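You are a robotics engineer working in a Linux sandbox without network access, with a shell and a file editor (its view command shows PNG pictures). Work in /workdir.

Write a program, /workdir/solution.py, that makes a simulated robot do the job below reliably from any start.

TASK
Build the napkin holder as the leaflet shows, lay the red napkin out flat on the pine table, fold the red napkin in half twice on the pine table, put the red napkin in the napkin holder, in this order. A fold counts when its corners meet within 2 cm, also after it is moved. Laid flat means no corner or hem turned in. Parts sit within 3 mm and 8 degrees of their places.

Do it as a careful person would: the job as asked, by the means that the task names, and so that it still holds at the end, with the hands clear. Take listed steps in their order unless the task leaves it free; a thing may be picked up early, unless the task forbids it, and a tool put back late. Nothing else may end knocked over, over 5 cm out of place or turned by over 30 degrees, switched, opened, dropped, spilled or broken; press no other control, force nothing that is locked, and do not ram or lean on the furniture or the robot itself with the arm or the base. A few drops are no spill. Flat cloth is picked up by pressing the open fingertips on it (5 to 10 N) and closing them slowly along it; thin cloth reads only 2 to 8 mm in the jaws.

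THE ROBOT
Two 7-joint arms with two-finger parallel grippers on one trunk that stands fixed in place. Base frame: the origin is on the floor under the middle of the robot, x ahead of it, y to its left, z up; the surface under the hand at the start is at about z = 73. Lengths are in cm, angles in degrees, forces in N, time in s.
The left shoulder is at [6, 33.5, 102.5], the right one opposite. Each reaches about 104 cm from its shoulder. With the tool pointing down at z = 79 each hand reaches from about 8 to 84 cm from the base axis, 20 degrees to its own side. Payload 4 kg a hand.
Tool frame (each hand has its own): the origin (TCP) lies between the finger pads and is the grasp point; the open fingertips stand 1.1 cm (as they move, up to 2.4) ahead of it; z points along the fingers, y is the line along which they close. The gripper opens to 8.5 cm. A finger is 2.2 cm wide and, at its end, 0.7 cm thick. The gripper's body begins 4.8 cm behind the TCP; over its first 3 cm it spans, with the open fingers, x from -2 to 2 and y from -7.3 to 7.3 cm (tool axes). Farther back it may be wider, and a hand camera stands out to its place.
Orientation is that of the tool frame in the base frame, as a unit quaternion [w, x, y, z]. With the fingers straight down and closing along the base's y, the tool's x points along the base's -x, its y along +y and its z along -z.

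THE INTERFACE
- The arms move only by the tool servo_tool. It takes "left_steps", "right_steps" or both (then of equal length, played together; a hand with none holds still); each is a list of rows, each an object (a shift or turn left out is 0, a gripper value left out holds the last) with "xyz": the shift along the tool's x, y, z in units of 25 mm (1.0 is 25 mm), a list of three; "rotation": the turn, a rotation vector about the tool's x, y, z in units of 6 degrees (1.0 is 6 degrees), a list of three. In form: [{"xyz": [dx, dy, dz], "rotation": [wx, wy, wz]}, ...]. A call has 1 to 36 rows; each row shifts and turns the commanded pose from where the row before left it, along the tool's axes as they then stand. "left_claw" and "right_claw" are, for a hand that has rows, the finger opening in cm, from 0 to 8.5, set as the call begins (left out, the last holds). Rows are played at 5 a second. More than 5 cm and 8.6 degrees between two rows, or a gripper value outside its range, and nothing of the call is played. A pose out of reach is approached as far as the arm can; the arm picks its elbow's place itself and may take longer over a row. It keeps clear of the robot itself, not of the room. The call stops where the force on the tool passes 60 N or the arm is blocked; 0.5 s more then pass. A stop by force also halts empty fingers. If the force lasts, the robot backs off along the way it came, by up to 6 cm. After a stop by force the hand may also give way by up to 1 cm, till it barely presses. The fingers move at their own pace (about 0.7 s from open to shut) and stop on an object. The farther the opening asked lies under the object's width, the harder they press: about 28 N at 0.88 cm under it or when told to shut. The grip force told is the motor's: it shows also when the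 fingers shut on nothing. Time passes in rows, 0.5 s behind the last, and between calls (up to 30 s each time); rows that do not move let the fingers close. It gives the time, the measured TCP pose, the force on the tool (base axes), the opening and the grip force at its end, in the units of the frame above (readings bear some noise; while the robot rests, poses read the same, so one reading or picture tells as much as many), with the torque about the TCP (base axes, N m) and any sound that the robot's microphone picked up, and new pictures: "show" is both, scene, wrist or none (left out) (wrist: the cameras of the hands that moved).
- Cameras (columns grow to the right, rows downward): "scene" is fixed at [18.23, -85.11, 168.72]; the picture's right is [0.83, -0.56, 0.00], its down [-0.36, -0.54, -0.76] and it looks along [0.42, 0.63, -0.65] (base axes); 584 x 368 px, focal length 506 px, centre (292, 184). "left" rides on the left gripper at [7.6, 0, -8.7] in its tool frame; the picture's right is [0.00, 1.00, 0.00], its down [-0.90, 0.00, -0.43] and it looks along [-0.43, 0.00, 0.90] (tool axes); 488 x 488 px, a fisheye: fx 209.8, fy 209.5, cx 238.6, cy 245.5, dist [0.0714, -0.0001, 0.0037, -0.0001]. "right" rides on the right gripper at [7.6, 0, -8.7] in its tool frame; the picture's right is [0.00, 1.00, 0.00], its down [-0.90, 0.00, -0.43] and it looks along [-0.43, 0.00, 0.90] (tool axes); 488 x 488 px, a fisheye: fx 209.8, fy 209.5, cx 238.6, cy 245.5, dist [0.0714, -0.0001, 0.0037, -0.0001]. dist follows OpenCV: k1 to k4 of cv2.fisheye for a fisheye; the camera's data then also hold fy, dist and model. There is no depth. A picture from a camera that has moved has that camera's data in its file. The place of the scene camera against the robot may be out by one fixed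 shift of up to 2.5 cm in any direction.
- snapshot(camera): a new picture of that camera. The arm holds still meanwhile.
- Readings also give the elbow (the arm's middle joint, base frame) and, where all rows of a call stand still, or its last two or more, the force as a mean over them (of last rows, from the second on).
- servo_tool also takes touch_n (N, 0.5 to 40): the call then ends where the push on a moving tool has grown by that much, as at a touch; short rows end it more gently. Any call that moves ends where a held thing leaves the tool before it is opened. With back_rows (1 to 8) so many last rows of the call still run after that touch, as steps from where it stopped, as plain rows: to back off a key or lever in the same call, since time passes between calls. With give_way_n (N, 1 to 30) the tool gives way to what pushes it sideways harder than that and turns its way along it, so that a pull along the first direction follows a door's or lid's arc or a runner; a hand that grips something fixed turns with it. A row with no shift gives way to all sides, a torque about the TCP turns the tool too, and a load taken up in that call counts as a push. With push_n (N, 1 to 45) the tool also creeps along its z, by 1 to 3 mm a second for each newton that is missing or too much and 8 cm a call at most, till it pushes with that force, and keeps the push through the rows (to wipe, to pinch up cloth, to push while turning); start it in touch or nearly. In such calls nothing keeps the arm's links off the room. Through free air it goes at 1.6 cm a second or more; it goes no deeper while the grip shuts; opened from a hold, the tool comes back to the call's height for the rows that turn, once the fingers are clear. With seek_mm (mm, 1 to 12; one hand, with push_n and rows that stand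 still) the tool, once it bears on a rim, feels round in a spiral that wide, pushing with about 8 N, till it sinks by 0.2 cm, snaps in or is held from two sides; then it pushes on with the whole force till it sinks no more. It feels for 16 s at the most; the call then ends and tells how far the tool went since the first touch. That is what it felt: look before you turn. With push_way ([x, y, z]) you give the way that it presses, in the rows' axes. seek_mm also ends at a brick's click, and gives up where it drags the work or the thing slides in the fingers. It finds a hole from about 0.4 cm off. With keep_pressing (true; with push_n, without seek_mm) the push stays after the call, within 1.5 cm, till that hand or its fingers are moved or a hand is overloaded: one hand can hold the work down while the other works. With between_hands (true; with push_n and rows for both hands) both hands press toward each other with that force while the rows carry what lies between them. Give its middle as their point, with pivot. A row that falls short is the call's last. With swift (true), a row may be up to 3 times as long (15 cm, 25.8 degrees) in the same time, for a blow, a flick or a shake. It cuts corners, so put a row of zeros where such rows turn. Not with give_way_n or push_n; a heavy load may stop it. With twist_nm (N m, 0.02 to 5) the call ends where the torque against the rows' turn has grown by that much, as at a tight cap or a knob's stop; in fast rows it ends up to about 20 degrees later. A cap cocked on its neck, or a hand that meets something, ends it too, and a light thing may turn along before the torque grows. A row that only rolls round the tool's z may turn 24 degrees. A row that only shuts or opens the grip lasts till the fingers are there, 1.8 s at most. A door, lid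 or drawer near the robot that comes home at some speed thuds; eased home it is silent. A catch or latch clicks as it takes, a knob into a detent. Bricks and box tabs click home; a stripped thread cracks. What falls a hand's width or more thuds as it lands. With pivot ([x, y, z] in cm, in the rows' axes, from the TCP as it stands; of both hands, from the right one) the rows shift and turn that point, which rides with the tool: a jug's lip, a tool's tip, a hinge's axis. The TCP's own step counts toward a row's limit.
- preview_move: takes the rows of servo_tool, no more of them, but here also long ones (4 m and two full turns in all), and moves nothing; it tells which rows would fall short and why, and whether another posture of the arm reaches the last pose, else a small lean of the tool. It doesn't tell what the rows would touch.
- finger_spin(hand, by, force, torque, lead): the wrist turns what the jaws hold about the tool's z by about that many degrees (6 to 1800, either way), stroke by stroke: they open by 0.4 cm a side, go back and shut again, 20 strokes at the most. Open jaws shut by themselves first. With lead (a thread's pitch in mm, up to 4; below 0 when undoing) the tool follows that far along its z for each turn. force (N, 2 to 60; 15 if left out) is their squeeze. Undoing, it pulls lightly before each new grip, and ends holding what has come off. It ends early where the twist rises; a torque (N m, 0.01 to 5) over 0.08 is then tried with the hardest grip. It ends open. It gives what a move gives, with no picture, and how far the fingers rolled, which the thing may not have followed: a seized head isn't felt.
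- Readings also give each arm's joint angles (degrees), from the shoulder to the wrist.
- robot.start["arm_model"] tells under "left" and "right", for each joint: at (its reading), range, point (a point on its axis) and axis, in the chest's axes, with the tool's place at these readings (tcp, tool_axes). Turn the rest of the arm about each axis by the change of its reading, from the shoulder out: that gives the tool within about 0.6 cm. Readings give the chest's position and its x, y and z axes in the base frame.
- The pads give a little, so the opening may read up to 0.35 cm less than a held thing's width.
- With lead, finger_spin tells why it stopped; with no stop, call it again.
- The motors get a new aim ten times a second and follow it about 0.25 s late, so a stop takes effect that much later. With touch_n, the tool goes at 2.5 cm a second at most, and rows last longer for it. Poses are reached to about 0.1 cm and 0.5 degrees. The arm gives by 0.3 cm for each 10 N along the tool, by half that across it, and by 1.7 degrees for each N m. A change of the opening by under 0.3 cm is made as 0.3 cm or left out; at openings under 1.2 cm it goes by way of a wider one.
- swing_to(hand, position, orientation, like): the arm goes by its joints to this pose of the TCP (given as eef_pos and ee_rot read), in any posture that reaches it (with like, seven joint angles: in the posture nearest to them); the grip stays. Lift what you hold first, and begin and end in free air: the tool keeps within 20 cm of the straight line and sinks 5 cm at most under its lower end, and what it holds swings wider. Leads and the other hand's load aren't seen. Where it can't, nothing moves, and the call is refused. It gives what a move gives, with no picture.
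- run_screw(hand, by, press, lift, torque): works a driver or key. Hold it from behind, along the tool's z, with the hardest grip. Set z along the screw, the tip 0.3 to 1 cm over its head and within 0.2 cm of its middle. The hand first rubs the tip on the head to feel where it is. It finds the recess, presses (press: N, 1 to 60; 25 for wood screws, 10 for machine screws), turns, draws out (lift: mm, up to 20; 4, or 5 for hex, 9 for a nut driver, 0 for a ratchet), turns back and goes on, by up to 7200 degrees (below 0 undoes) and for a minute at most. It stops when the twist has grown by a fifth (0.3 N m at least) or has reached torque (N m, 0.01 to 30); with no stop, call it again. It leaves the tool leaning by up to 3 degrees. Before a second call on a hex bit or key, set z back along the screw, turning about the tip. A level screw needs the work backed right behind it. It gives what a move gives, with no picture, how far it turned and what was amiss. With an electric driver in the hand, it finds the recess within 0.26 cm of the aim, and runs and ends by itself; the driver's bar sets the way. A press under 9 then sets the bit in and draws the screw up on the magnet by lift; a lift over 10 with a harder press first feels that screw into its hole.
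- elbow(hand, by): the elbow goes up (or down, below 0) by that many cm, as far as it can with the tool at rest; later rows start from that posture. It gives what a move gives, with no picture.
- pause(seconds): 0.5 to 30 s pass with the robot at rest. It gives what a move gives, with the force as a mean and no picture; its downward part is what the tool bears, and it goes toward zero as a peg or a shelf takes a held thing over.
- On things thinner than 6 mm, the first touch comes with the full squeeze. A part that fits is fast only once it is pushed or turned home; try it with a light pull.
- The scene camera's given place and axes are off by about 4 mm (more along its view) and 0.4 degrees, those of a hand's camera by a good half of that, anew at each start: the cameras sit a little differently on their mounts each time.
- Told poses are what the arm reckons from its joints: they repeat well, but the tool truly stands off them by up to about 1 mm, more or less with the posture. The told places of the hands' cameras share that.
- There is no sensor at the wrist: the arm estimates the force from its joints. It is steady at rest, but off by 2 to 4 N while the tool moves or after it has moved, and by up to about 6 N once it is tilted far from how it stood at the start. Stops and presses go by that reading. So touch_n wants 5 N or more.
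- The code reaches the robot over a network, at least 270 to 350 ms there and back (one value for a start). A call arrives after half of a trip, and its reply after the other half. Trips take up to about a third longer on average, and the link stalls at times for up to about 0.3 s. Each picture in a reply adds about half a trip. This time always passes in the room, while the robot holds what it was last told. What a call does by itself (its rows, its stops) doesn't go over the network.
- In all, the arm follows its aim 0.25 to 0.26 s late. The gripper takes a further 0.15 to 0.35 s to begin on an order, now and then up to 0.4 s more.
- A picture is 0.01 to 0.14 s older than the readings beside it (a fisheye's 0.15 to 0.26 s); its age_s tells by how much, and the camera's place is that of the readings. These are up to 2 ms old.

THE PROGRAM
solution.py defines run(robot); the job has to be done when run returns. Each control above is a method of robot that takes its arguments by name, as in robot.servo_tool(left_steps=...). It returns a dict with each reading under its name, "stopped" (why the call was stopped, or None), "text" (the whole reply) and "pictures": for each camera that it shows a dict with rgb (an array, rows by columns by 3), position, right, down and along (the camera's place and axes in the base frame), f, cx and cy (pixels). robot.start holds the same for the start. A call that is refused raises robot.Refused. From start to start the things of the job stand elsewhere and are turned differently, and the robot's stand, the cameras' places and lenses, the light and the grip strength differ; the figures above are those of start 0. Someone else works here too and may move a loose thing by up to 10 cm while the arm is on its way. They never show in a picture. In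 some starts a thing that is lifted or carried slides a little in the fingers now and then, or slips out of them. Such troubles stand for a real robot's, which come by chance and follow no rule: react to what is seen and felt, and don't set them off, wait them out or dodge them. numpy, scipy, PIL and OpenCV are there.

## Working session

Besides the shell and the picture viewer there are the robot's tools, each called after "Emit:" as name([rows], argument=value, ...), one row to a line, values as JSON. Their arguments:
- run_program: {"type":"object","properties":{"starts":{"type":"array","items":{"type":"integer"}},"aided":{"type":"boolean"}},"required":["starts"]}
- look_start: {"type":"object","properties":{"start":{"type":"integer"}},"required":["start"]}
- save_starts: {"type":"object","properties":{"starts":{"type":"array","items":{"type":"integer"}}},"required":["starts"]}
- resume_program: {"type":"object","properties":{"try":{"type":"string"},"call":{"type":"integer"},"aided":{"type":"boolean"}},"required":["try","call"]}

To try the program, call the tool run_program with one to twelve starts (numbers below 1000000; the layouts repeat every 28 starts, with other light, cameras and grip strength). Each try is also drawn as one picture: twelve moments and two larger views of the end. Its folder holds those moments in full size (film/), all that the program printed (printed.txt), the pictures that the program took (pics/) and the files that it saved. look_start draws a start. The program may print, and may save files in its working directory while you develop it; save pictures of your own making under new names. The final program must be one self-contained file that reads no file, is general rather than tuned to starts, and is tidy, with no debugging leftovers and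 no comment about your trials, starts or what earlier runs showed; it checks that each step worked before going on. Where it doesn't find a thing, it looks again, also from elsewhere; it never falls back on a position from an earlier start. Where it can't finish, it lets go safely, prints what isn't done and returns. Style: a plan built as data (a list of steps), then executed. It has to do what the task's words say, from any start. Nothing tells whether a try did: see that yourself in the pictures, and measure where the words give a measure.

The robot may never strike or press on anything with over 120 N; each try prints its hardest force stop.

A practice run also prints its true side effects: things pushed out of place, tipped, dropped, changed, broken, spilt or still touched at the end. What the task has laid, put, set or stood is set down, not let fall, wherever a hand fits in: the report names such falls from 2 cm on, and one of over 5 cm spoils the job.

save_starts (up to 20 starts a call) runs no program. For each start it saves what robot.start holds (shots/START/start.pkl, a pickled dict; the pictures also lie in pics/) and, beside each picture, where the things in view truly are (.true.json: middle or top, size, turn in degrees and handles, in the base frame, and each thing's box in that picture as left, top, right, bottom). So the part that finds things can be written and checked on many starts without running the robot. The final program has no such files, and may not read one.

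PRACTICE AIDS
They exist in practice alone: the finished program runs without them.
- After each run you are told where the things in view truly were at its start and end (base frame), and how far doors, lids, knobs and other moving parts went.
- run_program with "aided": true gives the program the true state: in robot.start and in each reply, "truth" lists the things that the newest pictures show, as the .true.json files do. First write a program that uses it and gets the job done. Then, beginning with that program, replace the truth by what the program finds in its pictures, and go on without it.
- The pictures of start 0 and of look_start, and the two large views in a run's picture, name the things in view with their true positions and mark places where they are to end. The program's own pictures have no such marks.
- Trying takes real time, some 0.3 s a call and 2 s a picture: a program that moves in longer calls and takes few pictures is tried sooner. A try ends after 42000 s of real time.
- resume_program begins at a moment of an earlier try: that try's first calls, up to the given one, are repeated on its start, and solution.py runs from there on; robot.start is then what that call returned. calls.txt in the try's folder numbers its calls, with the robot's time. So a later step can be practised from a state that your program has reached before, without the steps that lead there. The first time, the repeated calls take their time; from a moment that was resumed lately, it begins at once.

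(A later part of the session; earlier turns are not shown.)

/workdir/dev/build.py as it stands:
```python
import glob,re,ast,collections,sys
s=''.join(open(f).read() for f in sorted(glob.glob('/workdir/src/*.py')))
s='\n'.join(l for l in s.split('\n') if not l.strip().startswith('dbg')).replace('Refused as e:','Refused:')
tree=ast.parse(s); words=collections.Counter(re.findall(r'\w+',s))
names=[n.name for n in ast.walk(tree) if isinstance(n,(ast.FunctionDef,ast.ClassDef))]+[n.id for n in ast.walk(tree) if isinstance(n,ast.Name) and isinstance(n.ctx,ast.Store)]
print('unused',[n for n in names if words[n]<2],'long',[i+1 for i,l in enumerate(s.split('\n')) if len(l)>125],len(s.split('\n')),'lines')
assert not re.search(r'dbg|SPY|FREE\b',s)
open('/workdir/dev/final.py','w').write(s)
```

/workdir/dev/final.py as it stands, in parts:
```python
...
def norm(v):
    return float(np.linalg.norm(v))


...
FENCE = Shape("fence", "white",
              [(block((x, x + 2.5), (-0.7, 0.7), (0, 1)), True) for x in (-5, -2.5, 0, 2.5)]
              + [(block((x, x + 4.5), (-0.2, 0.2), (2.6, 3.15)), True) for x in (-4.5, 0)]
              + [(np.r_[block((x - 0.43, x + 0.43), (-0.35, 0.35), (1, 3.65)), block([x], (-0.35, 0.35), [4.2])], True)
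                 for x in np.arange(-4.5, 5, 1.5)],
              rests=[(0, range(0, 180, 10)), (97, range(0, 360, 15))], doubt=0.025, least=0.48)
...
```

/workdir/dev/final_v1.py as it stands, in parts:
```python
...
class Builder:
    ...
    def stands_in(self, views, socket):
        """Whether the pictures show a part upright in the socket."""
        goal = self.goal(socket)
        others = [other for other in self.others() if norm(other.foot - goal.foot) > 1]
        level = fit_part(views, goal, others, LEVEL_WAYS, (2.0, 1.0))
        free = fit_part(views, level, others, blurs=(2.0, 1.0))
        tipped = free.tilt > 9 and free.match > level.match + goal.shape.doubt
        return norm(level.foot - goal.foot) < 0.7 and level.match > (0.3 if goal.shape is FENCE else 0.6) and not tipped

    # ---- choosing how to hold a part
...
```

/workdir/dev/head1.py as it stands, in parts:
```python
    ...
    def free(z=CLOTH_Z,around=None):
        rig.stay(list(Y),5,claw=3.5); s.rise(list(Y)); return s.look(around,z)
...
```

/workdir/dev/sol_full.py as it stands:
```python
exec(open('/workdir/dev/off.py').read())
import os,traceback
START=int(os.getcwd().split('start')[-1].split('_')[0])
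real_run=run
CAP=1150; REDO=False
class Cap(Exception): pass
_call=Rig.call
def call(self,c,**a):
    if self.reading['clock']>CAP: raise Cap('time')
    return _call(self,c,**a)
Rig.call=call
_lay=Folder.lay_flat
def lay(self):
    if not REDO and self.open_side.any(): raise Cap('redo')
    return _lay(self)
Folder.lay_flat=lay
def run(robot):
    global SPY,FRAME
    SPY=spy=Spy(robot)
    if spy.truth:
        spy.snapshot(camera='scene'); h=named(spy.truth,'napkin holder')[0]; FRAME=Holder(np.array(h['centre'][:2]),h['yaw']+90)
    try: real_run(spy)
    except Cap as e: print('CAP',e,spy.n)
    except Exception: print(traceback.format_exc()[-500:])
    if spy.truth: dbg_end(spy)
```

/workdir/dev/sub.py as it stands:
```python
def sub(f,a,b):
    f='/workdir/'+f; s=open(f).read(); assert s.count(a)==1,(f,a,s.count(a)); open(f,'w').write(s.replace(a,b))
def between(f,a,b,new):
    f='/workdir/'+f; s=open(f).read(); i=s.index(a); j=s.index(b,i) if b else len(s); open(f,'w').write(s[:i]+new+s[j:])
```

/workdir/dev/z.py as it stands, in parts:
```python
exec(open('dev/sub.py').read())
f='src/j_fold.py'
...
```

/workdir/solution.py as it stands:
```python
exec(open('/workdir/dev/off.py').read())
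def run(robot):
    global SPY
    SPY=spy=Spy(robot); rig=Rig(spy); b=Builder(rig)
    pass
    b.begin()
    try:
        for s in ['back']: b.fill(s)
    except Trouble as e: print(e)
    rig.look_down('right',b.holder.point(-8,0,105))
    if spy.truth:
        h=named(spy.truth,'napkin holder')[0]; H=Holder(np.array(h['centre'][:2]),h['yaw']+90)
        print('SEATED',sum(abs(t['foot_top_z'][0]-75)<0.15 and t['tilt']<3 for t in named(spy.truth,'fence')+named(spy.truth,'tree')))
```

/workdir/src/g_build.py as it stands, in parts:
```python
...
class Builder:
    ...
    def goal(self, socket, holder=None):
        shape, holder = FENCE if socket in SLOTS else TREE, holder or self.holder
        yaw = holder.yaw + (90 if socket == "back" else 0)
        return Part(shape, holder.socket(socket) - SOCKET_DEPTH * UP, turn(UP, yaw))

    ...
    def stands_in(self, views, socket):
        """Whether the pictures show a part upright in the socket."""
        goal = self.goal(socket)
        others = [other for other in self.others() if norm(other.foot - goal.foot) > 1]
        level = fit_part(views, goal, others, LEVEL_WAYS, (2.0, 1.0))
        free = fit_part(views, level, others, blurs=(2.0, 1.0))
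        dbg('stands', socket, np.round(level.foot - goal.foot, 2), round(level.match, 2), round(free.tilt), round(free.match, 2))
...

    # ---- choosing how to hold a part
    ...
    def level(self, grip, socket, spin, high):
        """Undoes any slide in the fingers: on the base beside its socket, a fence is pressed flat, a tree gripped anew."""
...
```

```bash
cd /workdir && python - <<'E'
exec(open('dev/sub.py').read())
sub('src/g_build.py','''        tipped = free.tilt > 9 and free.match > level.match + goal.shape.doubt
        return norm(level.foot - goal.foot) < 0.7 and level.match > (0.3 if goal.shape is FENCE else 0.6) and not tipped
''','''        least_match, most_tilt = (0.3, 20) if goal.shape is FENCE else (0.6, 9)
        tipped = free.tilt > most_tilt and free.match > level.match + goal.shape.doubt
        return norm(level.foot - goal.foot) < 0.7 and level.match > least_match and not tipped
''')
E
python dev/build.py; cat src/h_napkin.py
```

```text
unused [] long [] 2176 lines


# ---------------------------------------------------------------- seeing the napkin

CLOTH_Z = TABLE_Z + 0.15
CHECK = 3.9
SIDE = 8 * CHECK
TABLE_EDGE, TABLE_END = -42.0, 58.7


def across(v):
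    """The level vector a quarter turn to the left."""
    return np.array([-v[1], v[0]])


def crossing(way, point, other_way, other_point):
    """Where two level lines meet."""
    return point + way * np.linalg.lstsq(np.column_stack([way, -other_way]), other_point - point, rcond=None)[0][0]


@dataclass(eq=False)
class Corner:
    """A pointed place of the napkin's outline; `sides` lead away from it, the cloth to the left of the first."""
    tip: np.ndarray
    sides: np.ndarray
    gap: float = 0.0
    plain: float = 0.0

    def point(self, a, b):
        return self.tip + a * self.sides[0] + b * self.sides[1]


class Spread:
    """The napkin as seen from above, on the table's level."""

    def __init__(self, views, middle, z=CLOTH_Z):
        self.grid, self.z = Grid(middle, 40, 0.125), z
        points = self.grid.points(z)
        nearness = np.array([(view.sample(view.clear, points) > 0.9) / np.linalg.norm(points - view.origin, axis=-1)
                             for view in views])
        self.seen = nearness.max(0) > 0
        self.redness = np.choose(nearness.argmax(0), [view.sample(view.redness, points) for view in views]) * self.seen
        full = np.median(np.r_[self.redness[self.redness > 0.4], 1.0])
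        red = cv2.morphologyEx(np.uint8(self.redness > 0.3 * full), cv2.MORPH_OPEN, disc(1))
        outlines = cv2.findContours(cv2.morphologyEx(red, cv2.MORPH_CLOSE, disc(6)), cv2.RETR_EXTERNAL,
                                    cv2.CHAIN_APPROX_NONE)[0]
        outline = max(outlines, key=cv2.contourArea, default=np.zeros((1, 1, 2), np.int32))
        self.cloth = cv2.drawContours(np.zeros(self.grid.shape, np.float32), [outline], 0, 1, -1)
        self.area = self.cloth.sum() * self.grid.cell ** 2
        self.outline = self.evenly(self.grid.xy(outline[:, 0, ::-1]))
        ground = cv2.morphologyEx(self.redness, cv2.MORPH_CLOSE, disc(5))
        self.lines = np.clip((ground - self.redness) / np.maximum(0.5 * ground, 0.2), 0, 1) * self.cloth

    @staticmethod
    def evenly(points):
        """A closed line, smoothed, as points a millimetre apart that run anticlockwise."""
        points = ndimage.gaussian_filter1d(points, 1.5, axis=0, mode="wrap")
        if cv2.contourArea(np.float32(points), oriented=True) < 0:
            points = points[::-1]
        run = np.r_[0, np.cumsum(np.linalg.norm(np.diff(points, axis=0), axis=1))]
        return np.column_stack([np.interp(np.arange(0, run[-1] + 0.05, 0.1), run, values) for values in points.T])

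    def value(self, image, xy):
        return ndimage.map_coordinates(image, np.moveaxis(self.grid.cells(xy), -1, 0), order=1, output=float)

    @property
    def middle(self):
        return self.grid.xy(np.argwhere(self.cloth).mean(0))

    @property
    def in_full_view(self):
        rim = self.outline[:, None] + np.array([toward(angle)[:2] for angle in range(0, 360, 90)])
        return self.area > 60 and self.value(self.seen, rim).min() > 0.5

    def inside(self, margin):
        """Points on the cloth at least this far from its outline."""
        return self.grid.xy(np.argwhere(cv2.erode(self.cloth, disc(int(margin / self.grid.cell))))[::5])

    @cached_property
    def points(self):
        """All pointed places of the outline, those most like a flat corner of the napkin first."""
        ahead, behind = (np.roll(self.outline, -shift, 0) - self.outline for shift in (25, -25))
        angle = np.degrees(np.arctan2(ahead[:, 0] * behind[:, 1] - ahead[:, 1] * behind[:, 0], np.sum(ahead * behind, 1)))
        angle = ndimage.gaussian_filter1d(angle % 360, 2, mode="wrap")
        peaks = np.flatnonzero((angle == ndimage.minimum_filter1d(angle, 41, mode="wrap")) & (angle < 135))
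        return sorted(map(self.corner_at, peaks), key=lambda corner: -corner.plain)

    def corner_at(self, index):
        runs = [self.outline.take(index + way * np.arange(7, 36), 0, mode="wrap") for way in (1, -1)]
        sides = np.array([unit(run[-10:].mean(0) - run[:10].mean(0)) for run in runs])
        tip = crossing(sides[0], runs[0].mean(0), sides[1], runs[1].mean(0))
        if norm(tip - self.outline[index]) > 1.5:
            return Corner(self.outline[index], sides, 1.5)
        corner = Corner(tip, sides, np.linalg.norm(self.outline - tip, axis=1).min())
        corner.plain = self.plainness(corner)
        return corner

    def plainness(self, corner):
        """From 0 to 1, how much a corner looks like one whole check that lies flat, with bare table round it."""
        steps = np.arange(-1.0, 5.6, 0.1)
        a, b = np.meshgrid(steps, steps, indexing="ij")
        xy = corner.point(a[..., None], b[..., None])
        lines, cloth, seen = (self.value(image, xy) for image in (self.lines, self.cloth, self.seen))
        score = np.exp(-(corner.sides[0] @ corner.sides[1] / 0.4) ** 2 - (corner.gap / 1.0) ** 2) * seen.mean() ** 4
        for image in (lines, lines.T):
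            ridge = ndimage.maximum_filter1d(image[:, (steps > 0.7) & (steps < 5.2)], 4, axis=0).mean(1)
            score *= np.max(np.minimum(ridge / 0.8, 1) * np.exp(-((steps - CHECK + 0.1) / 0.9) ** 4))
        inner = (np.minimum(a, b) > 0.6) & (np.maximum(a, b) < 2.8)
        outer = (np.minimum(a, b) < -0.5) & (np.maximum(a, b) < 4)
        return float(score * np.exp(-5 * lines[inner].mean()) * (1 - cloth[outer].mean()))

    @cached_property
    def box(self):
        """The corners, anticlockwise, of the four straight lines that best follow the outline."""
        box = cv2.boxPoints(cv2.minAreaRect(np.float32(self.outline))).astype(float)
        for _ in range(2):
            ways = [unit(side) for side in np.roll(box, -1, 0) - box]
            nearest = np.argmin([np.abs((self.outline - start) @ across(way)) for start, way in zip(box, ways)], 0)
            if np.bincount(nearest, minlength=4).min() < 20:
                break
            lines = [cv2.fitLine(np.float32(self.outline[nearest == k]) * 5, cv2.DIST_HUBER, 0, 0.01, 0.01).reshape(2, 2)
                     for k in range(4)]
            box = np.array([crossing(*lines[k - 1], *lines[k]) for k in range(4)]) / 5
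        return box

    @property
    def lengths(self):
        return np.linalg.norm(np.roll(self.box, -1, 0) - self.box, axis=1)

    @property
    def dents(self):
        """For each corner of the box, how far the outline near it strays from the box."""
        box = np.float32(self.box)
        strays = np.abs([cv2.pointPolygonTest(box, point, True) for point in self.outline.tolist()])
        distances = np.linalg.norm(self.outline - self.box[:, None], axis=-1)
        return np.maximum(distances.min(1), (strays * (distances == distances.min(0))).max(1))

    @cached_property
    def checks(self):
        """The two directions of the white lines, and how far along each of them a line lies."""
        sides = np.roll(self.box, -1, 0) - self.box
        rough = np.degrees(np.angle(np.sum((sides @ (1, 1j)) ** 4))) / 4
        on_lines = self.grid.xy(np.argwhere(self.lines > 0.5)[::3])

        def beat(angle):
            return np.exp(2j * np.pi * (on_lines @ toward(angle)[:2]) / CHECK).sum()

        yaw = max(rough + np.arange(-12, 12, 0.5), key=lambda angle: abs(beat(angle)) + abs(beat(angle + 90)))
        return np.array([toward(yaw)[:2], toward(yaw + 90)[:2]]), np.angle([beat(yaw), beat(yaw + 90)]) / (2 * np.pi) * CHECK

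    def off_lines(self, points):
        """How far points lie beyond the nearest line, in both directions, if the checks are all even."""
        axes, offsets = self.checks
        return wrap(points @ axes.T - offsets, CHECK)

    @cached_property
    def square(self):
        """Where the corners would be if all of the napkin lay as its visible checks do."""
        axes, cloth, middle = self.checks[0], self.grid.xy(np.argwhere(self.cloth)[::3]), []
        for along, off in zip(axes @ cloth.T, self.off_lines(cloth.mean(0))):
            middle.append(min(along.mean() - off + CHECK * np.array([0, -1, 1]),
                              key=lambda line: np.sum(np.abs(along - line) > SIDE / 2 + 0.4)))
        return (middle + SIDE / 2 * np.array([(1, 1), (-1, 1), (-1, -1), (1, -1)])) @ axes

    @property
    def pleats(self):
        """The area of the white lines that lie out of place, as at a pleat or a turned-back corner."""
        on_lines = self.grid.xy(np.argwhere(self.lines * cv2.erode(self.cloth, disc(8)) > 0.5))
        return np.sum(np.abs(self.off_lines(on_lines)).min(1) > 0.9) * self.grid.cell ** 2

    def shortfall(self):
        """The point of the whole napkin's rim that is farthest from any cloth, and the outline's point nearest to it."""
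        rim = np.concatenate(np.linspace(self.square, np.roll(self.square, -1, 0), 12, endpoint=False))
        distances = np.linalg.norm(rim[:, None] - self.outline, axis=-1)
        worst = np.argmax(distances.min(1))
        return rim[worst], self.outline[distances[worst].argmin()]

    def is_box(self, short, long, slack):
        """Whether the outline is a clean rectangle of this size."""
        return np.abs(np.sort(self.lengths) - (short, short, long, long)).max() < slack and self.dents.max() < slack

    @property
    def is_flat(self):
        return self.is_box(SIDE - 0.3, SIDE - 0.3, 1.1) and norm(np.subtract(*self.shortfall())) < 1.4

    @property
    def mismatches(self):
        """For each corner of the box, how far from it the top layer's checks end."""
        return np.linalg.norm(self.off_lines(self.box), axis=1)

    def is_halved(self, open_side):
        at_open_side = np.maximum(self.mismatches, self.dents)[np.argsort(self.box @ open_side)[2:]]
        return self.is_box(15.2, 30.8, 2.0) and self.pleats < 0.9 and at_open_side.max() < 1.0

    @property
    def is_quartered(self):
        return self.is_box(15.2, 15.2, 1.8) and self.pleats < 0.9 and self.mismatches.max() < 1.8

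    @property
    def is_folded(self):
        return self.is_box(SIDE / 2, SIDE, 4) or self.is_box(SIDE / 2, SIDE / 2, 4)

    def lies_as_in(self, view):
        """Whether another picture shows cloth just inside this outline and none just outside it."""
        ways = np.roll(self.outline, -5, 0) - np.roll(self.outline, 5, 0)
        inward = np.c_[-ways[:, 1], ways[:, 0], 0 * ways[:, 0]] / np.linalg.norm(ways, axis=1)[:, None]
        inner, outer = (np.c_[self.outline, np.full(len(ways), self.z)] + side * inward for side in (1.0, -1.3))
        seen = np.minimum(view.sample(view.clear, inner), view.sample(view.clear, outer)) > 0.9
        seen &= np.linalg.norm(inner - view.origin, axis=1) < 2.2 * (view.origin[2] - self.z)
        agree = view.sample(view.redness, inner) - view.sample(view.redness, outer) > 0.25
        dbg('lies', seen.sum(), round(agree[seen].mean(), 2))
        return np.sum(agree & seen) >= 0.45 * seen.sum()

    def hems(self):
        """Places along the outline, as straight `Corner`s, scored by how much they look like a flat hem."""
        along, inward = np.meshgrid(np.arange(-2.5, 2.6, 0.1), np.arange(0.6, 4.8, 0.1), indexing="ij")
        for index in range(0, len(self.outline), 15):
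            run = self.outline.take(index + np.arange(-20, 21), 0, mode="wrap")
            way = unit(run[-1] - run[0])
            hem = Corner(run[20], np.array([way, across(way)]))
            lines = self.value(self.lines, hem.point(along[..., None], inward[..., None]))
            rung = ndimage.maximum_filter1d(lines[:, :24], 4, axis=0).mean(1).max()
            rail = ndimage.maximum_filter1d(lines[:, 26:], 4, axis=1).mean(0).max()
            bend = np.abs((run - run.mean(0)) @ across(way)).max()
            hem.plain = rung * rail * np.exp(-5 * max(lines[:, :24].mean() - 0.15, 0) - (bend / 0.5) ** 2)
            yield hem


def table_edge(view, middle, inward, half):
    """A point on the table's edge near `middle` and the heading from there on to the table; None if no edge shows."""
    best = (12.0, None)
    us, vs = np.arange(-7, 7, 0.15), np.arange(-half, half, 0.5)
    for yaw in inward + np.arange(-6, 6.1, 0.25):
        points = at(middle, TABLE_Z) + us[:, None, None] * toward(yaw) + vs[:, None] * toward(yaw + 90)
        sharp, soft = (ndimage.gaussian_filter1d(view.sample(view.rgb, points)[..., 0], blur, axis=0, order=1) / 0.15
                       for blur in (2, 8))
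        seen = ndimage.minimum_filter1d(view.sample(view.clear, points), 9, axis=0) > 0.9
        score = np.sum((sharp - soft) * seen, 1) / np.maximum(seen.sum(1), 30)
        if score.max() > best[0]:
            best = (score.max(), (at(middle, TABLE_Z) + us[score.argmax()] * toward(yaw), yaw))
    return best[1]
```

```bash
cd /workdir && cat src/i_cloth.py
```

```text
# ---------------------------------------------------------------- handling cloth

PINCH, BITE = 4.0, 2.8
WORK_MIDDLE = (-20.0, 37.0)
LANE = WORK_MIDDLE[1]
FAR_ROW = -6.0
OVERSHOOT, SLACK = 2.0, 7.0
SWAYS = rotation([(roll, pitch, 0) for pitch, roll in sorted(itertools.product(range(-60, 61, 2), range(-45, 46, 3)),
                                                             key=lambda sway: sway[0] ** 2 + 4 * sway[1] ** 2)])


@dataclass(eq=False)
class Hold:
    """Where the fingers stand, and the line along which they close, to pinch up cloth near a point of its edge."""
    point: np.ndarray
    closing: np.ndarray
    worth: float = 0.0
    edge: np.ndarray = None


def gripper_points(p, R, opening):
    boxes = [block(*(np.linspace(low, high, 4) for low, high in box.T)) for box in gripper_boxes(opening)]
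    points = np.concatenate(boxes)
    return np.r_[points, points * (1, -1, 1)] @ R.T + p


def apart(left, right):
    """Whether the hands keep clear of each other at these poses, with the arms uncrossed."""
    gap = gripper_gaps((gripper_points(*left, PINCH) - right[0]) @ right[1], gripper_boxes(PINCH)).min()
    order = wrap(bearing("right", wrist_of(*left)) - bearing("right", wrist_of(*right)))
    beyond = norm((wrist_of(*left) - SHOULDER["right"])[:2]) - norm((wrist_of(*right) - SHOULDER["right"])[:2])
    return gap > 2.5 and (order > 5 or beyond > 15 and order > -14)


def swayed(hand, tip, R, yaw):
    """The pose with the shut fingertips at a point, swayed from R, by choice along `yaw`, no more than reach needs."""
    attitudes = turn(UP, yaw) @ SWAYS @ turn(UP, -yaw) @ R
    wrists = tip - (WRIST_TO_TCP + fingertip(0)) * attitudes[:, :, 2]
    reach = np.linalg.norm(wrists - SHOULDER[hand], axis=1)
    R = attitudes[np.max([reach - WRIST_REACH + 2, 33 - reach, 25 - wrists[:, 0], 0 * reach], 0).argmin()]
    return tip - fingertip(0) * R[:, 2], R


class Bar:
    """Both hands with cloth between them, moved as one by stages: their middle in the table's axes, height, heading."""

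    def __init__(self, rig, table):
        self.rig, self.table = rig, table
        left, right = self.tips()
        self.width, yaw = norm(left - right), heading(left - right) - 90
        self.attitudes = {hand: turn(UP, -yaw) @ rig.pose(hand)[1] for hand in HANDS}
        self.stage = np.array([*table.local((left + right) / 2), left[2] - TABLE_Z, wrap(yaw - table.yaw)])

    def tips(self):
        return [p + fingertip(0) * R[:, 2] for p, R in map(self.rig.pose, HANDS)]

    def pose(self, hand, u, v, height, angle):
        yaw = self.table.yaw + angle
        tip = self.table.point(u, v, TABLE_Z + height) + toward(yaw + (90 if hand == "left" else -90)) * self.width / 2
        return swayed(hand, tip, turn(UP, yaw) @ self.attitudes[hand], yaw)

    def go(self, *stages, **options):
        way = []
        for stage in np.array(stages, float):
            count = int(max(abs(stage[3] - self.stage[3]) / 15, norm(stage[:3] - self.stage[:3]) / 10)) + 1
            way, self.stage = way + list(np.linspace(self.stage, stage, count + 1)[1:]), stage
        stopped = self.rig.follow({hand: [self.pose(hand, *stage) for stage in way] for hand in HANDS}, **options)
        dbg_if(stopped, 'STOP', self.stage)
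        return stopped

    def lift(self, height, **options):
        return self.go((*self.stage[:2], height, self.stage[3]), **options)

    def stretch(self, width):
        """Draws the hands apart to that width, or till the cloth is taut."""
        if width > self.width:
            self.width = width
            if self.go(self.stage, step=0.3, touch_n=5):
                self.width = norm(np.subtract(*self.tips())) - 0.8


class Hands:
    """Pinching, pressing and dragging cloth on the table beside the holder."""

    def __init__(self, rig, builder):
        self.rig, self.builder = rig, builder
        self.spread, self.open_side, self.missed = None, np.zeros(2), []

    @cached_property
    def table(self):
        frame = self.builder.frame
        for place in ((-26, 35), (-20, 28), (-32, 40)):
            if edge := table_edge(self.view_from(frame.point(*place)), frame.point(TABLE_EDGE, 35), frame.yaw, 20):
                point, yaw = edge
                return Holder((point - TABLE_EDGE * toward(yaw) - 35 * toward(yaw + 90))[:2], yaw)
        raise Trouble("the table's edge isn't to be seen")

    def spot(self, u, v):
        return self.table.point(u, v)[:2]

    def way(self, angle):
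        return toward(self.table.yaw + angle)[:2]

    def view_from(self, xy, height=110.0):
        """A picture from the left hand's camera, with the right hand out of the way."""
        rig, frame = self.rig, self.builder.frame
        aside = drawn_in("right", frame.point(-22, -20, 98), attitude(15, 10, 15))
        if rig.place("right")[1] > aside[1] + 2:
            rig.travel("right", aside, attitude(15, 10, 15), height=92)
        rig.unwind("right", 75)
        cramped = max(38 - norm((at(xy, 0) - SHOULDER["left"])[:2]), 0)
        return rig.look_down("left", at(xy, height) + cramped * toward(frame.yaw), frame.yaw, 7 - min(2 * cramped, 13), WIDE)

    def look(self, around=None, z=CLOTH_Z, height=110.0):
        """The napkin, seen whole from above."""
        spots = [self.spot(*place) for place in ((8, 34), WORK_MIDDLE, (-15, 5), (20, 40))]
        spots = ([] if around is None else [around]) + spots
        for attempt in range(8):
            middle = spots.pop(0)
            view = self.view_from(middle - self.way(0), height)
            spread = Spread([view], middle, z)
            dbg_look(spread, view)
            if spread.area > 60 and norm(spread.middle - middle) < (10 if spread.in_full_view else 2 * (attempt > 1)):
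                self.spread = spread
                return spread
            spots, height = [spread.middle] + spots if spread.area > 30 else spots + [middle], 110.0
        raise Trouble("the napkin isn't to be seen")

    def stands(self, hand, xy, closing, opening=PINCH):
        """(cost, place, attitude) for either way round to set both fingertips down at a point, where in reach."""
        z = HOLDER_TOP if np.abs(self.builder.holder.local(xy)).max() < HOLDER_HALF - 3 else TABLE_Z
        obstacles, found = self.builder.obstacles(), []
        obstacles = obstacles[(np.linalg.norm(obstacles[:, :2] - xy, axis=1) < 32) & (obstacles[:, 2] > z + 0.1)]
        for yaw in heading(closing) + np.array([-90, 90]):
            for lean in sorted(range(-25, 46, 5), key=abs):
                R = attitude(yaw, lean, yaw)
                p = touching(xy, R, opening, z)
                room = gripper_gaps((obstacles - p) @ R, gripper_boxes(opening)).min(initial=9)
                if room > 0.6 and all(reachable(hand, p + lift * UP, R, WRIST_REACH - 0.7) for lift in (0, 3)):
                    found.append(((lean / 25) ** 2 + (wrap(yaw - bearing(hand, p)) / 90) ** 2, p, R))
                    break
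        return sorted(found, key=lambda stand: stand[0])

    def plan_pair(self, pair, opening=PINCH):
        """Each hand's pose at its hold, such that the hands can then turn to stand side by side, or None."""
        spin, options = wrap(self.table.yaw + 90 - heading(pair[0].point - pair[1].point)), []
        for hand, hold, side in zip(HANDS, pair, (90, -90)):
            middle = bearing(hand, self.spot(*WORK_MIDDLE) + 15 * self.way(side))
            options.append([(cost + ((wrap(split_attitude(R)[0] - middle) + spin) / 100) ** 4, (p, R))
                            for cost, p, R in self.stands(hand, hold.point, hold.closing, opening)])
        plans = [(left[0] + right[0], {"left": left[1], "right": right[1]})
                 for left, right in itertools.product(*options) if apart(left[1], right[1])]
        return min(plans, key=lambda plan: plan[0], default=(0, None))[1]

    def hover(self, poses, opening):
        """Brings the hands over their poses; tells whether they got there and the napkin still lies as last seen."""
        rig = self.rig
        for order in (poses.items(), reversed(poses.items())):
            if not any(rig.travel(hand, p + 4 * UP, R, height=86.5, claw=opening) for hand, (p, R) in order):
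                if self.spread.lies_as_in(rig.view("left")):
                    return True
                self.rise(poses)
                break
            self.rise(poses)
            for hand in poses:
                rig.unwind(hand, 0)
        return False

    def press(self, hand, p, R, force):
        """Sets the hovering fingertips down where `touching` has put them, and presses."""
        self.rig.move(hand, p + 0.7 * UP, R, step=1.5)
        self.rig.stay([hand], 5, push_n=force, push_way=downward(R))

    def has_cloth(self, hand):
        return self.rig.opening(hand) > 0.1

    def pinch_up(self, poses, opening=PINCH, force=7.0, widths=(0.1, 2.0)):
        """Pinches up the cloth with each of the hands; tells whether they all have it."""
        rig = self.rig
        if not self.hover(poses, opening):
            return False
        for hand, (p, R) in poses.items():
            self.press(hand, p, R, force)
        rig.stay(poses, 4, claw=0, push_n=force)
        rig.follow({hand: [(rig.place(hand) + UP, None)] for hand in poses}, step=1)
        dbg('pinched', [rig.opening(hand) for hand in poses])
        if all(widths[0] < rig.opening(hand) < widths[1] for hand in poses):
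            return True
        self.release(poses, opening)
        return False

    def rise(self, hands, by=8.0):
        poses = {hand: self.rig.pose(hand) for hand in hands}
        self.rig.follow({hand: [(p + 2 * UP, R), (drawn_in(hand, p + by * UP, R), R)] for hand, (p, R) in poses.items()},
                        step=2.5)

    def release(self, hands, opening=PINCH):
        self.rig.stay(hands, 4, claw=opening)
        self.rise(hands)

    def fetch(self, spread):
        """Slides the napkin to where both hands reach it."""
        by = self.spot(*WORK_MIDDLE) - spread.middle
        corners = [corner.point(3.5, 3.5) for corner in spread.points if corner.plain > 0.4]
        ahead = [point for point in corners if unit(point - spread.middle) @ unit(by) > 0.3]
        inner = sorted(spread.inside(2.75), key=lambda point: 2 * abs((point - spread.middle) @ across(by)) - point @ by)
        for point in ahead + inner[::5]:
            for _, p, R in self.stands("left", point, across(toward(bearing("left", point))), 0.0):
                if reachable("left", p + at(by, 0), R):
                    if self.hover({"left": (p, R)}, 0.0):
                        self.press("left", p, R, 6.0)
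                        self.rig.shift("left", at(by, 0), step=1.8, push_n=6.0, push_way=downward(R))
                        self.rise(["left"])
                    return
        raise Trouble("the napkin is out of reach")


class Spreader(Hands):
    """Lifts the napkin by one hem, lays it with that hem over the table's front edge and draws it back."""

    def holds(self, spread):
        found = []
        for corner in spread.points:
            inward = unit(corner.sides.sum(0))
            tip = corner.tip + corner.gap * inward * (corner.plain < 0.25)
            worth = 0.5 + 2 * corner.plain
            if corner.sides[0] @ corner.sides[1] > 0.6:
                found.append(Hold(tip + BITE * inward, inward, worth, tip))
            else:
                found += [Hold(tip + BITE * side + 1.0 * sign * across(side), side, worth, tip)
                          for side, sign in zip(corner.sides, (1, -1))]
        return found + [Hold(hem.point(0, BITE), hem.sides[1], 0.8 * hem.plain, hem.tip) for hem in spread.hems()]

    def pairs(self, spread, facing):
        """Pairs of holds for the left and the right hand, the most promising first, without those just missed."""
        def promise(left, right):
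            span = left.edge - right.edge
            inward = -across(unit(span))
            offsets = (spread.outline - right.edge) @ inward
            overhang = min(-offsets.min(), offsets.max() + 12 * (facing is None))
            square = abs(left.closing @ inward) + abs(right.closing @ inward)
            between = sum(np.linalg.norm(edges - hold.edge, axis=1) for hold in (left, right)) < norm(span) + 0.5
            hem = np.minimum(worths[between], 0.4).sum() / 3
            wanted = 0 if facing is None else 3 * unit((left.edge + right.edge) / 2 - middle) @ facing + hem
            return (left.worth + right.worth + min(norm(span), 29) / 12 - max(norm(span) - 32, 0) / 2
                    - overhang / 8 + square / 2 + wanted)

        middle, holds = spread.middle, self.holds(spread)
        edges, worths = np.array([hold.edge for hold in holds]), np.array([hold.worth for hold in holds])
        pairs = [pair for pair in itertools.permutations(holds, 2)
                 if norm(pair[0].point - pair[1].point) > 12 and unit(pair[0].point - pair[1].point) @ self.way(110) > -0.1]
        for missed in self.missed:
            pairs = [pair for pair in pairs
                     if max(norm(new.point - old.point) for new, old in zip(pair, missed)) > 1.2 * len(self.missed)]
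        return sorted(pairs, key=lambda pair: -promise(*pair))

    def lay_over_edge(self):
        """Lifts the pinched napkin, pulls it taut and lays it toward the robot; a bunched one stays short of the edge."""
        bar = Bar(self.rig, self.table)
        u, v, _, angle = bar.stage
        bar.go((u, v, 12, angle), (-18, (v + LANE) / 2, 32, angle), (-16, LANE, 33, 0), step=2.5)
        bar.stretch(SIDE - 2.2)
        bar.go((0, LANE, 32, 0), (-3, LANE, 27, 0), (-9, LANE, 23, 0), (-22, LANE, 13, 0), step=2.0)
        laid = Spread([self.rig.view(hand) for hand in HANDS], self.spot(*WORK_MIDDLE))
        band = np.array([self.spot(u, LANE + v) for u in range(-15, -9) for v in range(-11, 12)])
        dbg('band', round(laid.value(laid.cloth, band).mean(), 2), round(laid.value(laid.seen, band).mean(), 2), round(bar.width, 1))
        safe = laid.value(laid.cloth, band).mean() > 0.93 and bar.width > 21 and all(map(self.has_cloth, HANDS))
        bar.go((TABLE_EDGE - OVERSHOOT, LANE, 2.2, 0) if safe else (TABLE_EDGE + 10, LANE, 1, 0), step=2.0)
        self.release(HANDS)
        return safe

    def draw_back(self, spread):
        """Presses on the napkin's far corners, lets it down over the edge a little and draws it on to the table."""
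        points = [max(spread.inside(1.75), key=lambda point: point @ self.way(angle)) for angle in (40, -40)]
        rows = self.table.local(points)[:, 0]
        by, slack = self.way(0) * (FAR_ROW - rows.max()), self.way(0) * np.clip(rows.min() - TABLE_EDGE - 6, 0, SLACK)
        poses = {}
        for hand, point in zip(HANDS, points):
            stands = self.stands(hand, point + by, across(toward(bearing(hand, point + by))), 0.0)
            if not stands or not reachable(hand, stands[0][1] - at(by, 0), stands[0][2]):
                return self.fetch(spread)
            poses[hand] = stands[0][1] - at(by, 0), stands[0][2]
        if not apart(*poses.values()):
            return self.fetch(spread)
        if not self.hover(poses, 0.0):
            return None
        for hand in HANDS:
            self.press(hand, *poses[hand], 6.0)
        for shift in (-slack, slack + by):
            self.rig.follow({hand: [(self.rig.place(hand) + at(shift, 0), None)] for hand in HANDS}, step=1.5, push_n=6.0)
        self.rise(HANDS)

    def shake_out(self, spread):
        """Lifts the top layer by one corner, so that the napkin falls open, and lays it toward the robot."""
        for corner in sorted(spread.points, key=lambda corner: -corner.tip @ self.open_side * spread.is_folded):
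            inward = unit(corner.sides.sum(0))
            for _, p, R in self.stands("left", corner.tip + 3.6 * inward, inward, 3.0)[:1]:
                if self.pinch_up({"left": (p, R)}, 3.0, 6.0):
                    stages = ((-18, 46), (-6, 46), (-8, 38), (-20, 18), (-36, 1.2))
                    tips = [p + 10 * UP] + [self.table.point(u, LANE, TABLE_Z + height) for u, height in stages]
                    self.rig.follow({"left": [swayed("left", tip, R, self.table.yaw) for tip in tips]}, step=2.5)
                    self.release(["left"])
                return
        self.fetch(spread)

    def spread_once(self, spread, facing=None):
        pairs = self.pairs(spread, facing)
        far = norm(spread.middle - self.spot(*WORK_MIDDLE)) > 14
        for pair in pairs[:80 * (not far)]:
            if poses := self.plan_pair(pair):
                dbg_pair(pair)
                self.missed = [] if self.pinch_up(poses) else self.missed + [pair]
                if not self.missed and self.lay_over_edge():
                    self.draw_back(self.look(self.spot(-29, LANE)))
                return
        self.missed = []
        self.fetch(spread)

    def lay_flat(self):
        """Works on the napkin till it lies flat within both hands' reach."""
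        middle, areas = self.spot(*WORK_MIDDLE), []
        for attempt in range(20):
            self.rig.unwind("left", 65)
            spread = self.look(middle if attempt else self.spread and self.spread.middle)
            if spread.is_flat and norm(spread.middle - middle) < 10:
                return True
            in_holder = np.abs(self.builder.holder.local(spread.outline)).max(1).min() < HOLDER_HALF
            stuck = len(areas) > 3 and max(spread.area, *areas[-3:]) < min(1.1 * max(areas[:-3]), 0.8 * SIDE ** 2)
            if not in_holder and (spread.is_flat or norm(spread.middle - middle) > 14):
                self.fetch(spread)
            elif attempt < 2 and spread.is_box(SIDE / 2, SIDE, 3):
                self.spread_once(spread, self.open_side)
            elif in_holder or spread.is_folded or stuck:
                self.shake_out(spread)
                areas = []
            else:
                if spread.area > 0.8 * SIDE ** 2:
                    facing = self.way(0 if len(areas) % 4 == 3 else -90)
                else:
                    facing = unit(unit(spread.points[0].tip - spread.middle) + self.way(0) / 2) if areas else None
                self.spread_once(spread, facing)
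                areas.append(spread.area)
        return False
```

```bash
cd /workdir && cat src/j_fold.py
```

```text
# ---------------------------------------------------------------- folding

CLAMP_ROWS, CLAMP_LEAN = range(-25, -31, -1), 42
CREASE_PINCH, CREASE_PUSH, CREASE_BIAS = 3.4, 7.0, 0.4
HEM_BIAS = 1.5


class Folder(Spreader):
    """Folds the napkin, and lets it jut out over the table's left end where the left hand is to take it by its faces."""

    @cached_property
    def row(self):
        """How far along the table's left end the napkin is taken, so that the left hand still reaches under it."""
        R = attitude(self.table.yaw, CLAMP_LEAN, self.table.yaw - 90)
        return min(CLAMP_ROWS, key=lambda row: max(stretch("left", self.table.point(row, TABLE_END + 3, TABLE_Z), R), 67.5))

    def fold_once(self):
        """Lifts the flat napkin at both ends of the crease and lays the hanging halves down together."""
        middles = (self.spread.square + np.roll(self.spread.square, -1, 0)) / 2
        left, right = (max(middles, key=lambda point: point @ self.way(angle)) for angle in (90, -90))
        way = unit(left - right)
        left, right = (end - CREASE_BIAS * across(way) for end in (left, right))
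        poses = self.plan_pair([Hold(left - 1.4 * way, across(way)), Hold(right + 1.6 * way, across(way))], CREASE_PINCH)
        if not poses:
            self.spread_once(self.spread, self.way(180))
        if not poses or not self.pinch_up(poses, CREASE_PINCH, CREASE_PUSH, (0.1, 0.5)):
            return False
        return self.lay_halved(Bar(self.rig, self.table))

    def spans(self, hand, tip, inward):
        """How far the two halves of the napkin reach out on the table from a hand that holds up its crease."""
        view, outs = self.rig.view(hand), np.arange(-17, 17, 0.1)
        points = at(tip, CLOTH_Z) + outs[:, None, None] * np.cross(UP, inward) + np.arange(0, 3, 0.25)[:, None] * inward
        red = (view.sample(view.redness, points) > 0.3) & (view.sample(view.clear, points) > 0.9)
        outs = outs[red.mean(1) > 0.4]
        return -outs.min(initial=0), outs.max(initial=0)

    def let_out(self, bar):
        """Sets the pinched crease down and spreads it with the opening fingers."""
        bar.lift(0.4, step=0.6)
        for opening in (None, 3.0, 5.0, 6.5):
            self.rig.stay(HANDS, 4, claw=opening, push_n=6.0)
        self.rise(HANDS)

    def lay_halved(self, bar):
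        """Lifts the pinched crease and, if the halves hang from it evenly, lays them down toward the robot."""
        bar.lift(7, step=1.0)
        tips = bar.tips()
        spans = [self.spans(hand, tip, unit(other - tip)) for hand, tip, other in zip(HANDS, tips, tips[::-1])]
        dbg('tent', 7, np.round(spans, 1).tolist())
        if np.ptp(spans) > 1.4:
            self.let_out(bar)
            return False
        self.open_side = self.way(0)
        bar.lift(19, step=1.2)
        stages = [(self.row - SIDE / 4 + ahead, LANE + 2, height, 0)
                  for ahead, height in ((22, 19), (22, 17.5), (19, 14), (13, 10.5), (6, 4.5), (0, 0.9))]
        bar.go(stages[0], step=1.5, swivel=4)
        self.rig.stay(HANDS, 5)
        bar.go(*stages[1:], step=1.2)
        self.release(HANDS, 3.5)
        self.look_closely(self.spot(self.row, LANE + 2))
        dbg_fold('F1', 0)
        return self.spread.is_halved(self.open_side)

    def look_closely(self, around, support=TABLE_Z):
        return self.look(around, support + 0.35, support + 29)

    @cached_property
    def end(self):
        """The place on the table's left edge where the napkin is taken, and the heading from there on to the table."""
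        for place in ((0, -6), (4, -12), (-5, -2)):
            view = self.view_from(self.spot(self.row + place[0], TABLE_END + place[1]), 100)
            if edge := table_edge(view, self.spot(self.row, TABLE_END), self.table.yaw - 90, 12):
                return edge
        raise Trouble("the table's left end isn't to be seen")

    def inland(self, distance, height=0.0, aside=0.0):
        return self.end[0] + distance * toward(self.end[1]) + aside * toward(self.end[1] + 90) + height * UP

    def slide(self, xy, yaw, *stages):
        """Presses on the napkin with open fingers and takes it through stages of place and turn."""
        R = attitude(yaw)
        p = touching(xy, R, WIDE)
        if self.hover({"left": (p, R)}, WIDE):
            self.press("left", p, R, 8.0)
            way = [(at(xy, self.rig.place("left")[2]), attitude(yaw + spin)) for xy, spin in stages]
            self.rig.follow({"left": way}, step=1.2, swivel=4, push_n=8.0)
            self.rise(["left"])

    def jut(self, facing, overhang, corner=False):
        """Slides and turns the napkin till the side or corner that now faces this way juts out by that much."""
        outward = self.end[1] + 180
        for attempt in range(8):
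            box = self.spread.box
            outs = (box if corner else (box + np.roll(box, 1, 0)) / 2) - box.mean(0)
            out = max(outs, key=lambda out: out @ toward(facing)[:2])
            half = (SIDE / 8 ** 0.5 if corner else SIDE / 2) - 0.1
            middle = box.mean(0) - out + half * unit(out)
            spin, to = wrap(outward - heading(out)), self.inland(half - overhang)[:2]
            dbg('jut', round(spin, 1), np.round(self.table.local(to) - self.table.local(middle), 1))
            slack = (2.0 if corner else 1.0) * max(1, (attempt + 2) / 4)
            if abs(spin) < 2 * slack and abs((to - middle) @ toward(outward)[:2]) < 0.35 * slack and norm(to - middle) < 0.8:
                return (self.end[0][:2] - middle) @ toward(self.end[1])[:2] + half
            free = self.spot(-21, 38)
            stages = [(free, 0), (free, spin)] if abs(spin) > 25 else []
            if abs(spin) > 25 or norm(to - middle) > 16:
                to = to - 3 * toward(outward)[:2]
            to = to + 0.25 * unit(to - middle)
            yaw = min(heading(out) + np.arange(0, 360, 90), key=lambda yaw: abs(wrap(yaw + spin / 2 - self.table.yaw)))
            self.slide(middle, yaw, *stages, (to, spin))
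            facing = heading(out) + wrap(split_attitude(self.rig.pose("left")[1])[0] - yaw)
            if not self.look_closely(to).is_folded:
                break
        raise Trouble("the napkin can't be brought to the table's edge")

    def clamp(self, overhang, aside):
        """Brings one finger up under the jutting cloth and shuts the other on it; tells whether the hand has it."""
        rig, R = self.rig, attitude(self.end[1] + 90, CLAMP_LEAN, self.end[1])

        def pose(out, height, opening):
            return self.inland(-out, height, aside) - R @ (0, -opening / 2, fingertip(opening)), R

        rig.swing("left", drawn_in("left", pose(-2, 11, 6)[0], R), R, (-24, 55, 34, 80, -50, 90))
        if not rig.move("left", *pose(overhang + 1.5, 1.4, 6), claw=6) and self.spread.lies_as_in(rig.view("left")):
            stages = ((overhang + 1.5, -2.8), (0.7, -2.8), (1.0, -1.3), (0.8, -0.5))
            rig.follow({"left": [pose(*stage, 6) for stage in stages]}, step=0.8, touch_n=8)
            if not rig.off("left", pose(*stages[-1], 6)):
                for out, height, opening in ((0.6, -0.3, 4.5), (0.45, -0.1, 3.2), (0.35, 0.0, 2.0)):
                    rig.move("left", *pose(out, height, opening), claw=opening)
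                rig.stay(["left"], 4, claw=0)
                dbg_view('clamped')
                if self.has_cloth("left"):
                    return True
            rig.follow({"left": [(rig.place("left") - 4 * toward(self.end[1]), R), pose(overhang + 3, 1.4, 4)]},
                       claws={"left": 4}, step=0.5)
        self.rise(["left"])
        return False

    def take_at_edge(self, facing, overhang, corner=False):
        """Takes the side or corner of the napkin that now faces this way; gives how far it juts out then."""
        for _ in range(4):
            jutting = self.jut(facing, overhang, corner)
            if self.clamp(jutting, 0 if corner else HEM_BIAS):
                return jutting
            facing = self.end[1] + 180
            if not self.look_closely(self.spread.middle).is_folded:
                break
        raise Trouble("the napkin can't be taken at the table's edge")

    def fold_again(self):
        """Takes the left end of the halved napkin and lays it over on the right one."""
        rig, inward = self.rig, self.end[1]
        overhang = self.take_at_edge(inward + 180, 2.0)
        last, self.open_side = SIDE - 2 * overhang + 0.95, self.way(-45)

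        def pose(distance, height, lean):
            R = attitude(inward + 90, lean, inward)
            return self.inland(distance, height, HEM_BIAS) - fingertip(0) * R[:, 2], R

        stages = ((1.2, 2.4, 20), (3, 3.1, -10), (6, 3.1, -30), (12, 3.1, -35), (last - 5, 3, -35), (last, 0.9, -35))
        rig.follow({"left": [pose(*stage) for stage in stages]}, step=0.7, swivel=4)
        dbg_view('held')
        rig.stay(["left"], 3, claw=1.5)
        rig.move("left", *pose(last + 0.3, 2.0, -38), claw=3.8, step=0.3)
        rig.follow({"left": [pose(last + 2, 2.4, -38), pose(last + 5, 3.5, -38)]}, step=0.6)
        self.rise(["left"])
        self.look_closely(self.inland(0.75 * SIDE - overhang)[:2])
        dbg_fold('F2', 0)
        return self.spread.is_quartered

    def put_in_holder(self):
        """Carries the folded napkin by its four corners and lays it along the holder's diagonal."""
        rig, builder, inward = self.rig, self.builder, self.end[1]
        self.take_at_edge(self.table.yaw - 45, 3.0, corner=True)
        builder.find_holder()
        rig.park("right")
        holder, yaw, self.open_side = builder.holder, builder.holder.yaw + 45, self.way(135)

        def pose(along, height):
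            tip = holder.point(0, 0.7, HOLDER_TOP + height) + along * toward(yaw + 90)
            return swayed("left", tip, attitude(yaw), yaw - 90)

        way = [swayed("left", self.inland(by, height), attitude(inward + 90, lean, inward), inward)
               for by, height, lean in ((1.5, 6, 35), (5, 13, 20), (12, 20, 0), (14, 25, 0))]
        rig.follow({"left": way}, step=1.2, swivel=4)
        dbg_fold('hang')
        rig.follow({"left": [pose(25, 27), pose(-8, 27), pose(-11.5, 21)]}, step=1.5, swivel=4)
        rig.stay(["left"], 5)
        rig.follow({"left": [pose(*stage) for stage in ((-11.5, 19), (-9, 16.5), (-3, 13), (3, 7.5), (6.6, 0.8))]}, step=1.0)
        dbg_fold('laid')
        rig.stay(["left"], 4, claw=3.0)
        rig.follow({"left": [pose(7.6, 1.4), pose(8.2, 2.6), pose(8.4, 4), pose(8.4, 10)]}, step=0.6)
        spread = self.look_closely(holder.point(-3, 3)[:2], HOLDER_TOP)
        dbg_fold('END', 0)
        inside = np.abs(holder.local(spread.outline)).max() < SOCKET_OFFSET
        return inside and spread.is_box(15, 15, 3.2) and spread.pleats < 1.8
```

```bash
cd /workdir && cp dev/sol_full.py solution.py && df -h . | tail -1
```

```text
/dev/vda        252G   18G   65G  22% /
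```

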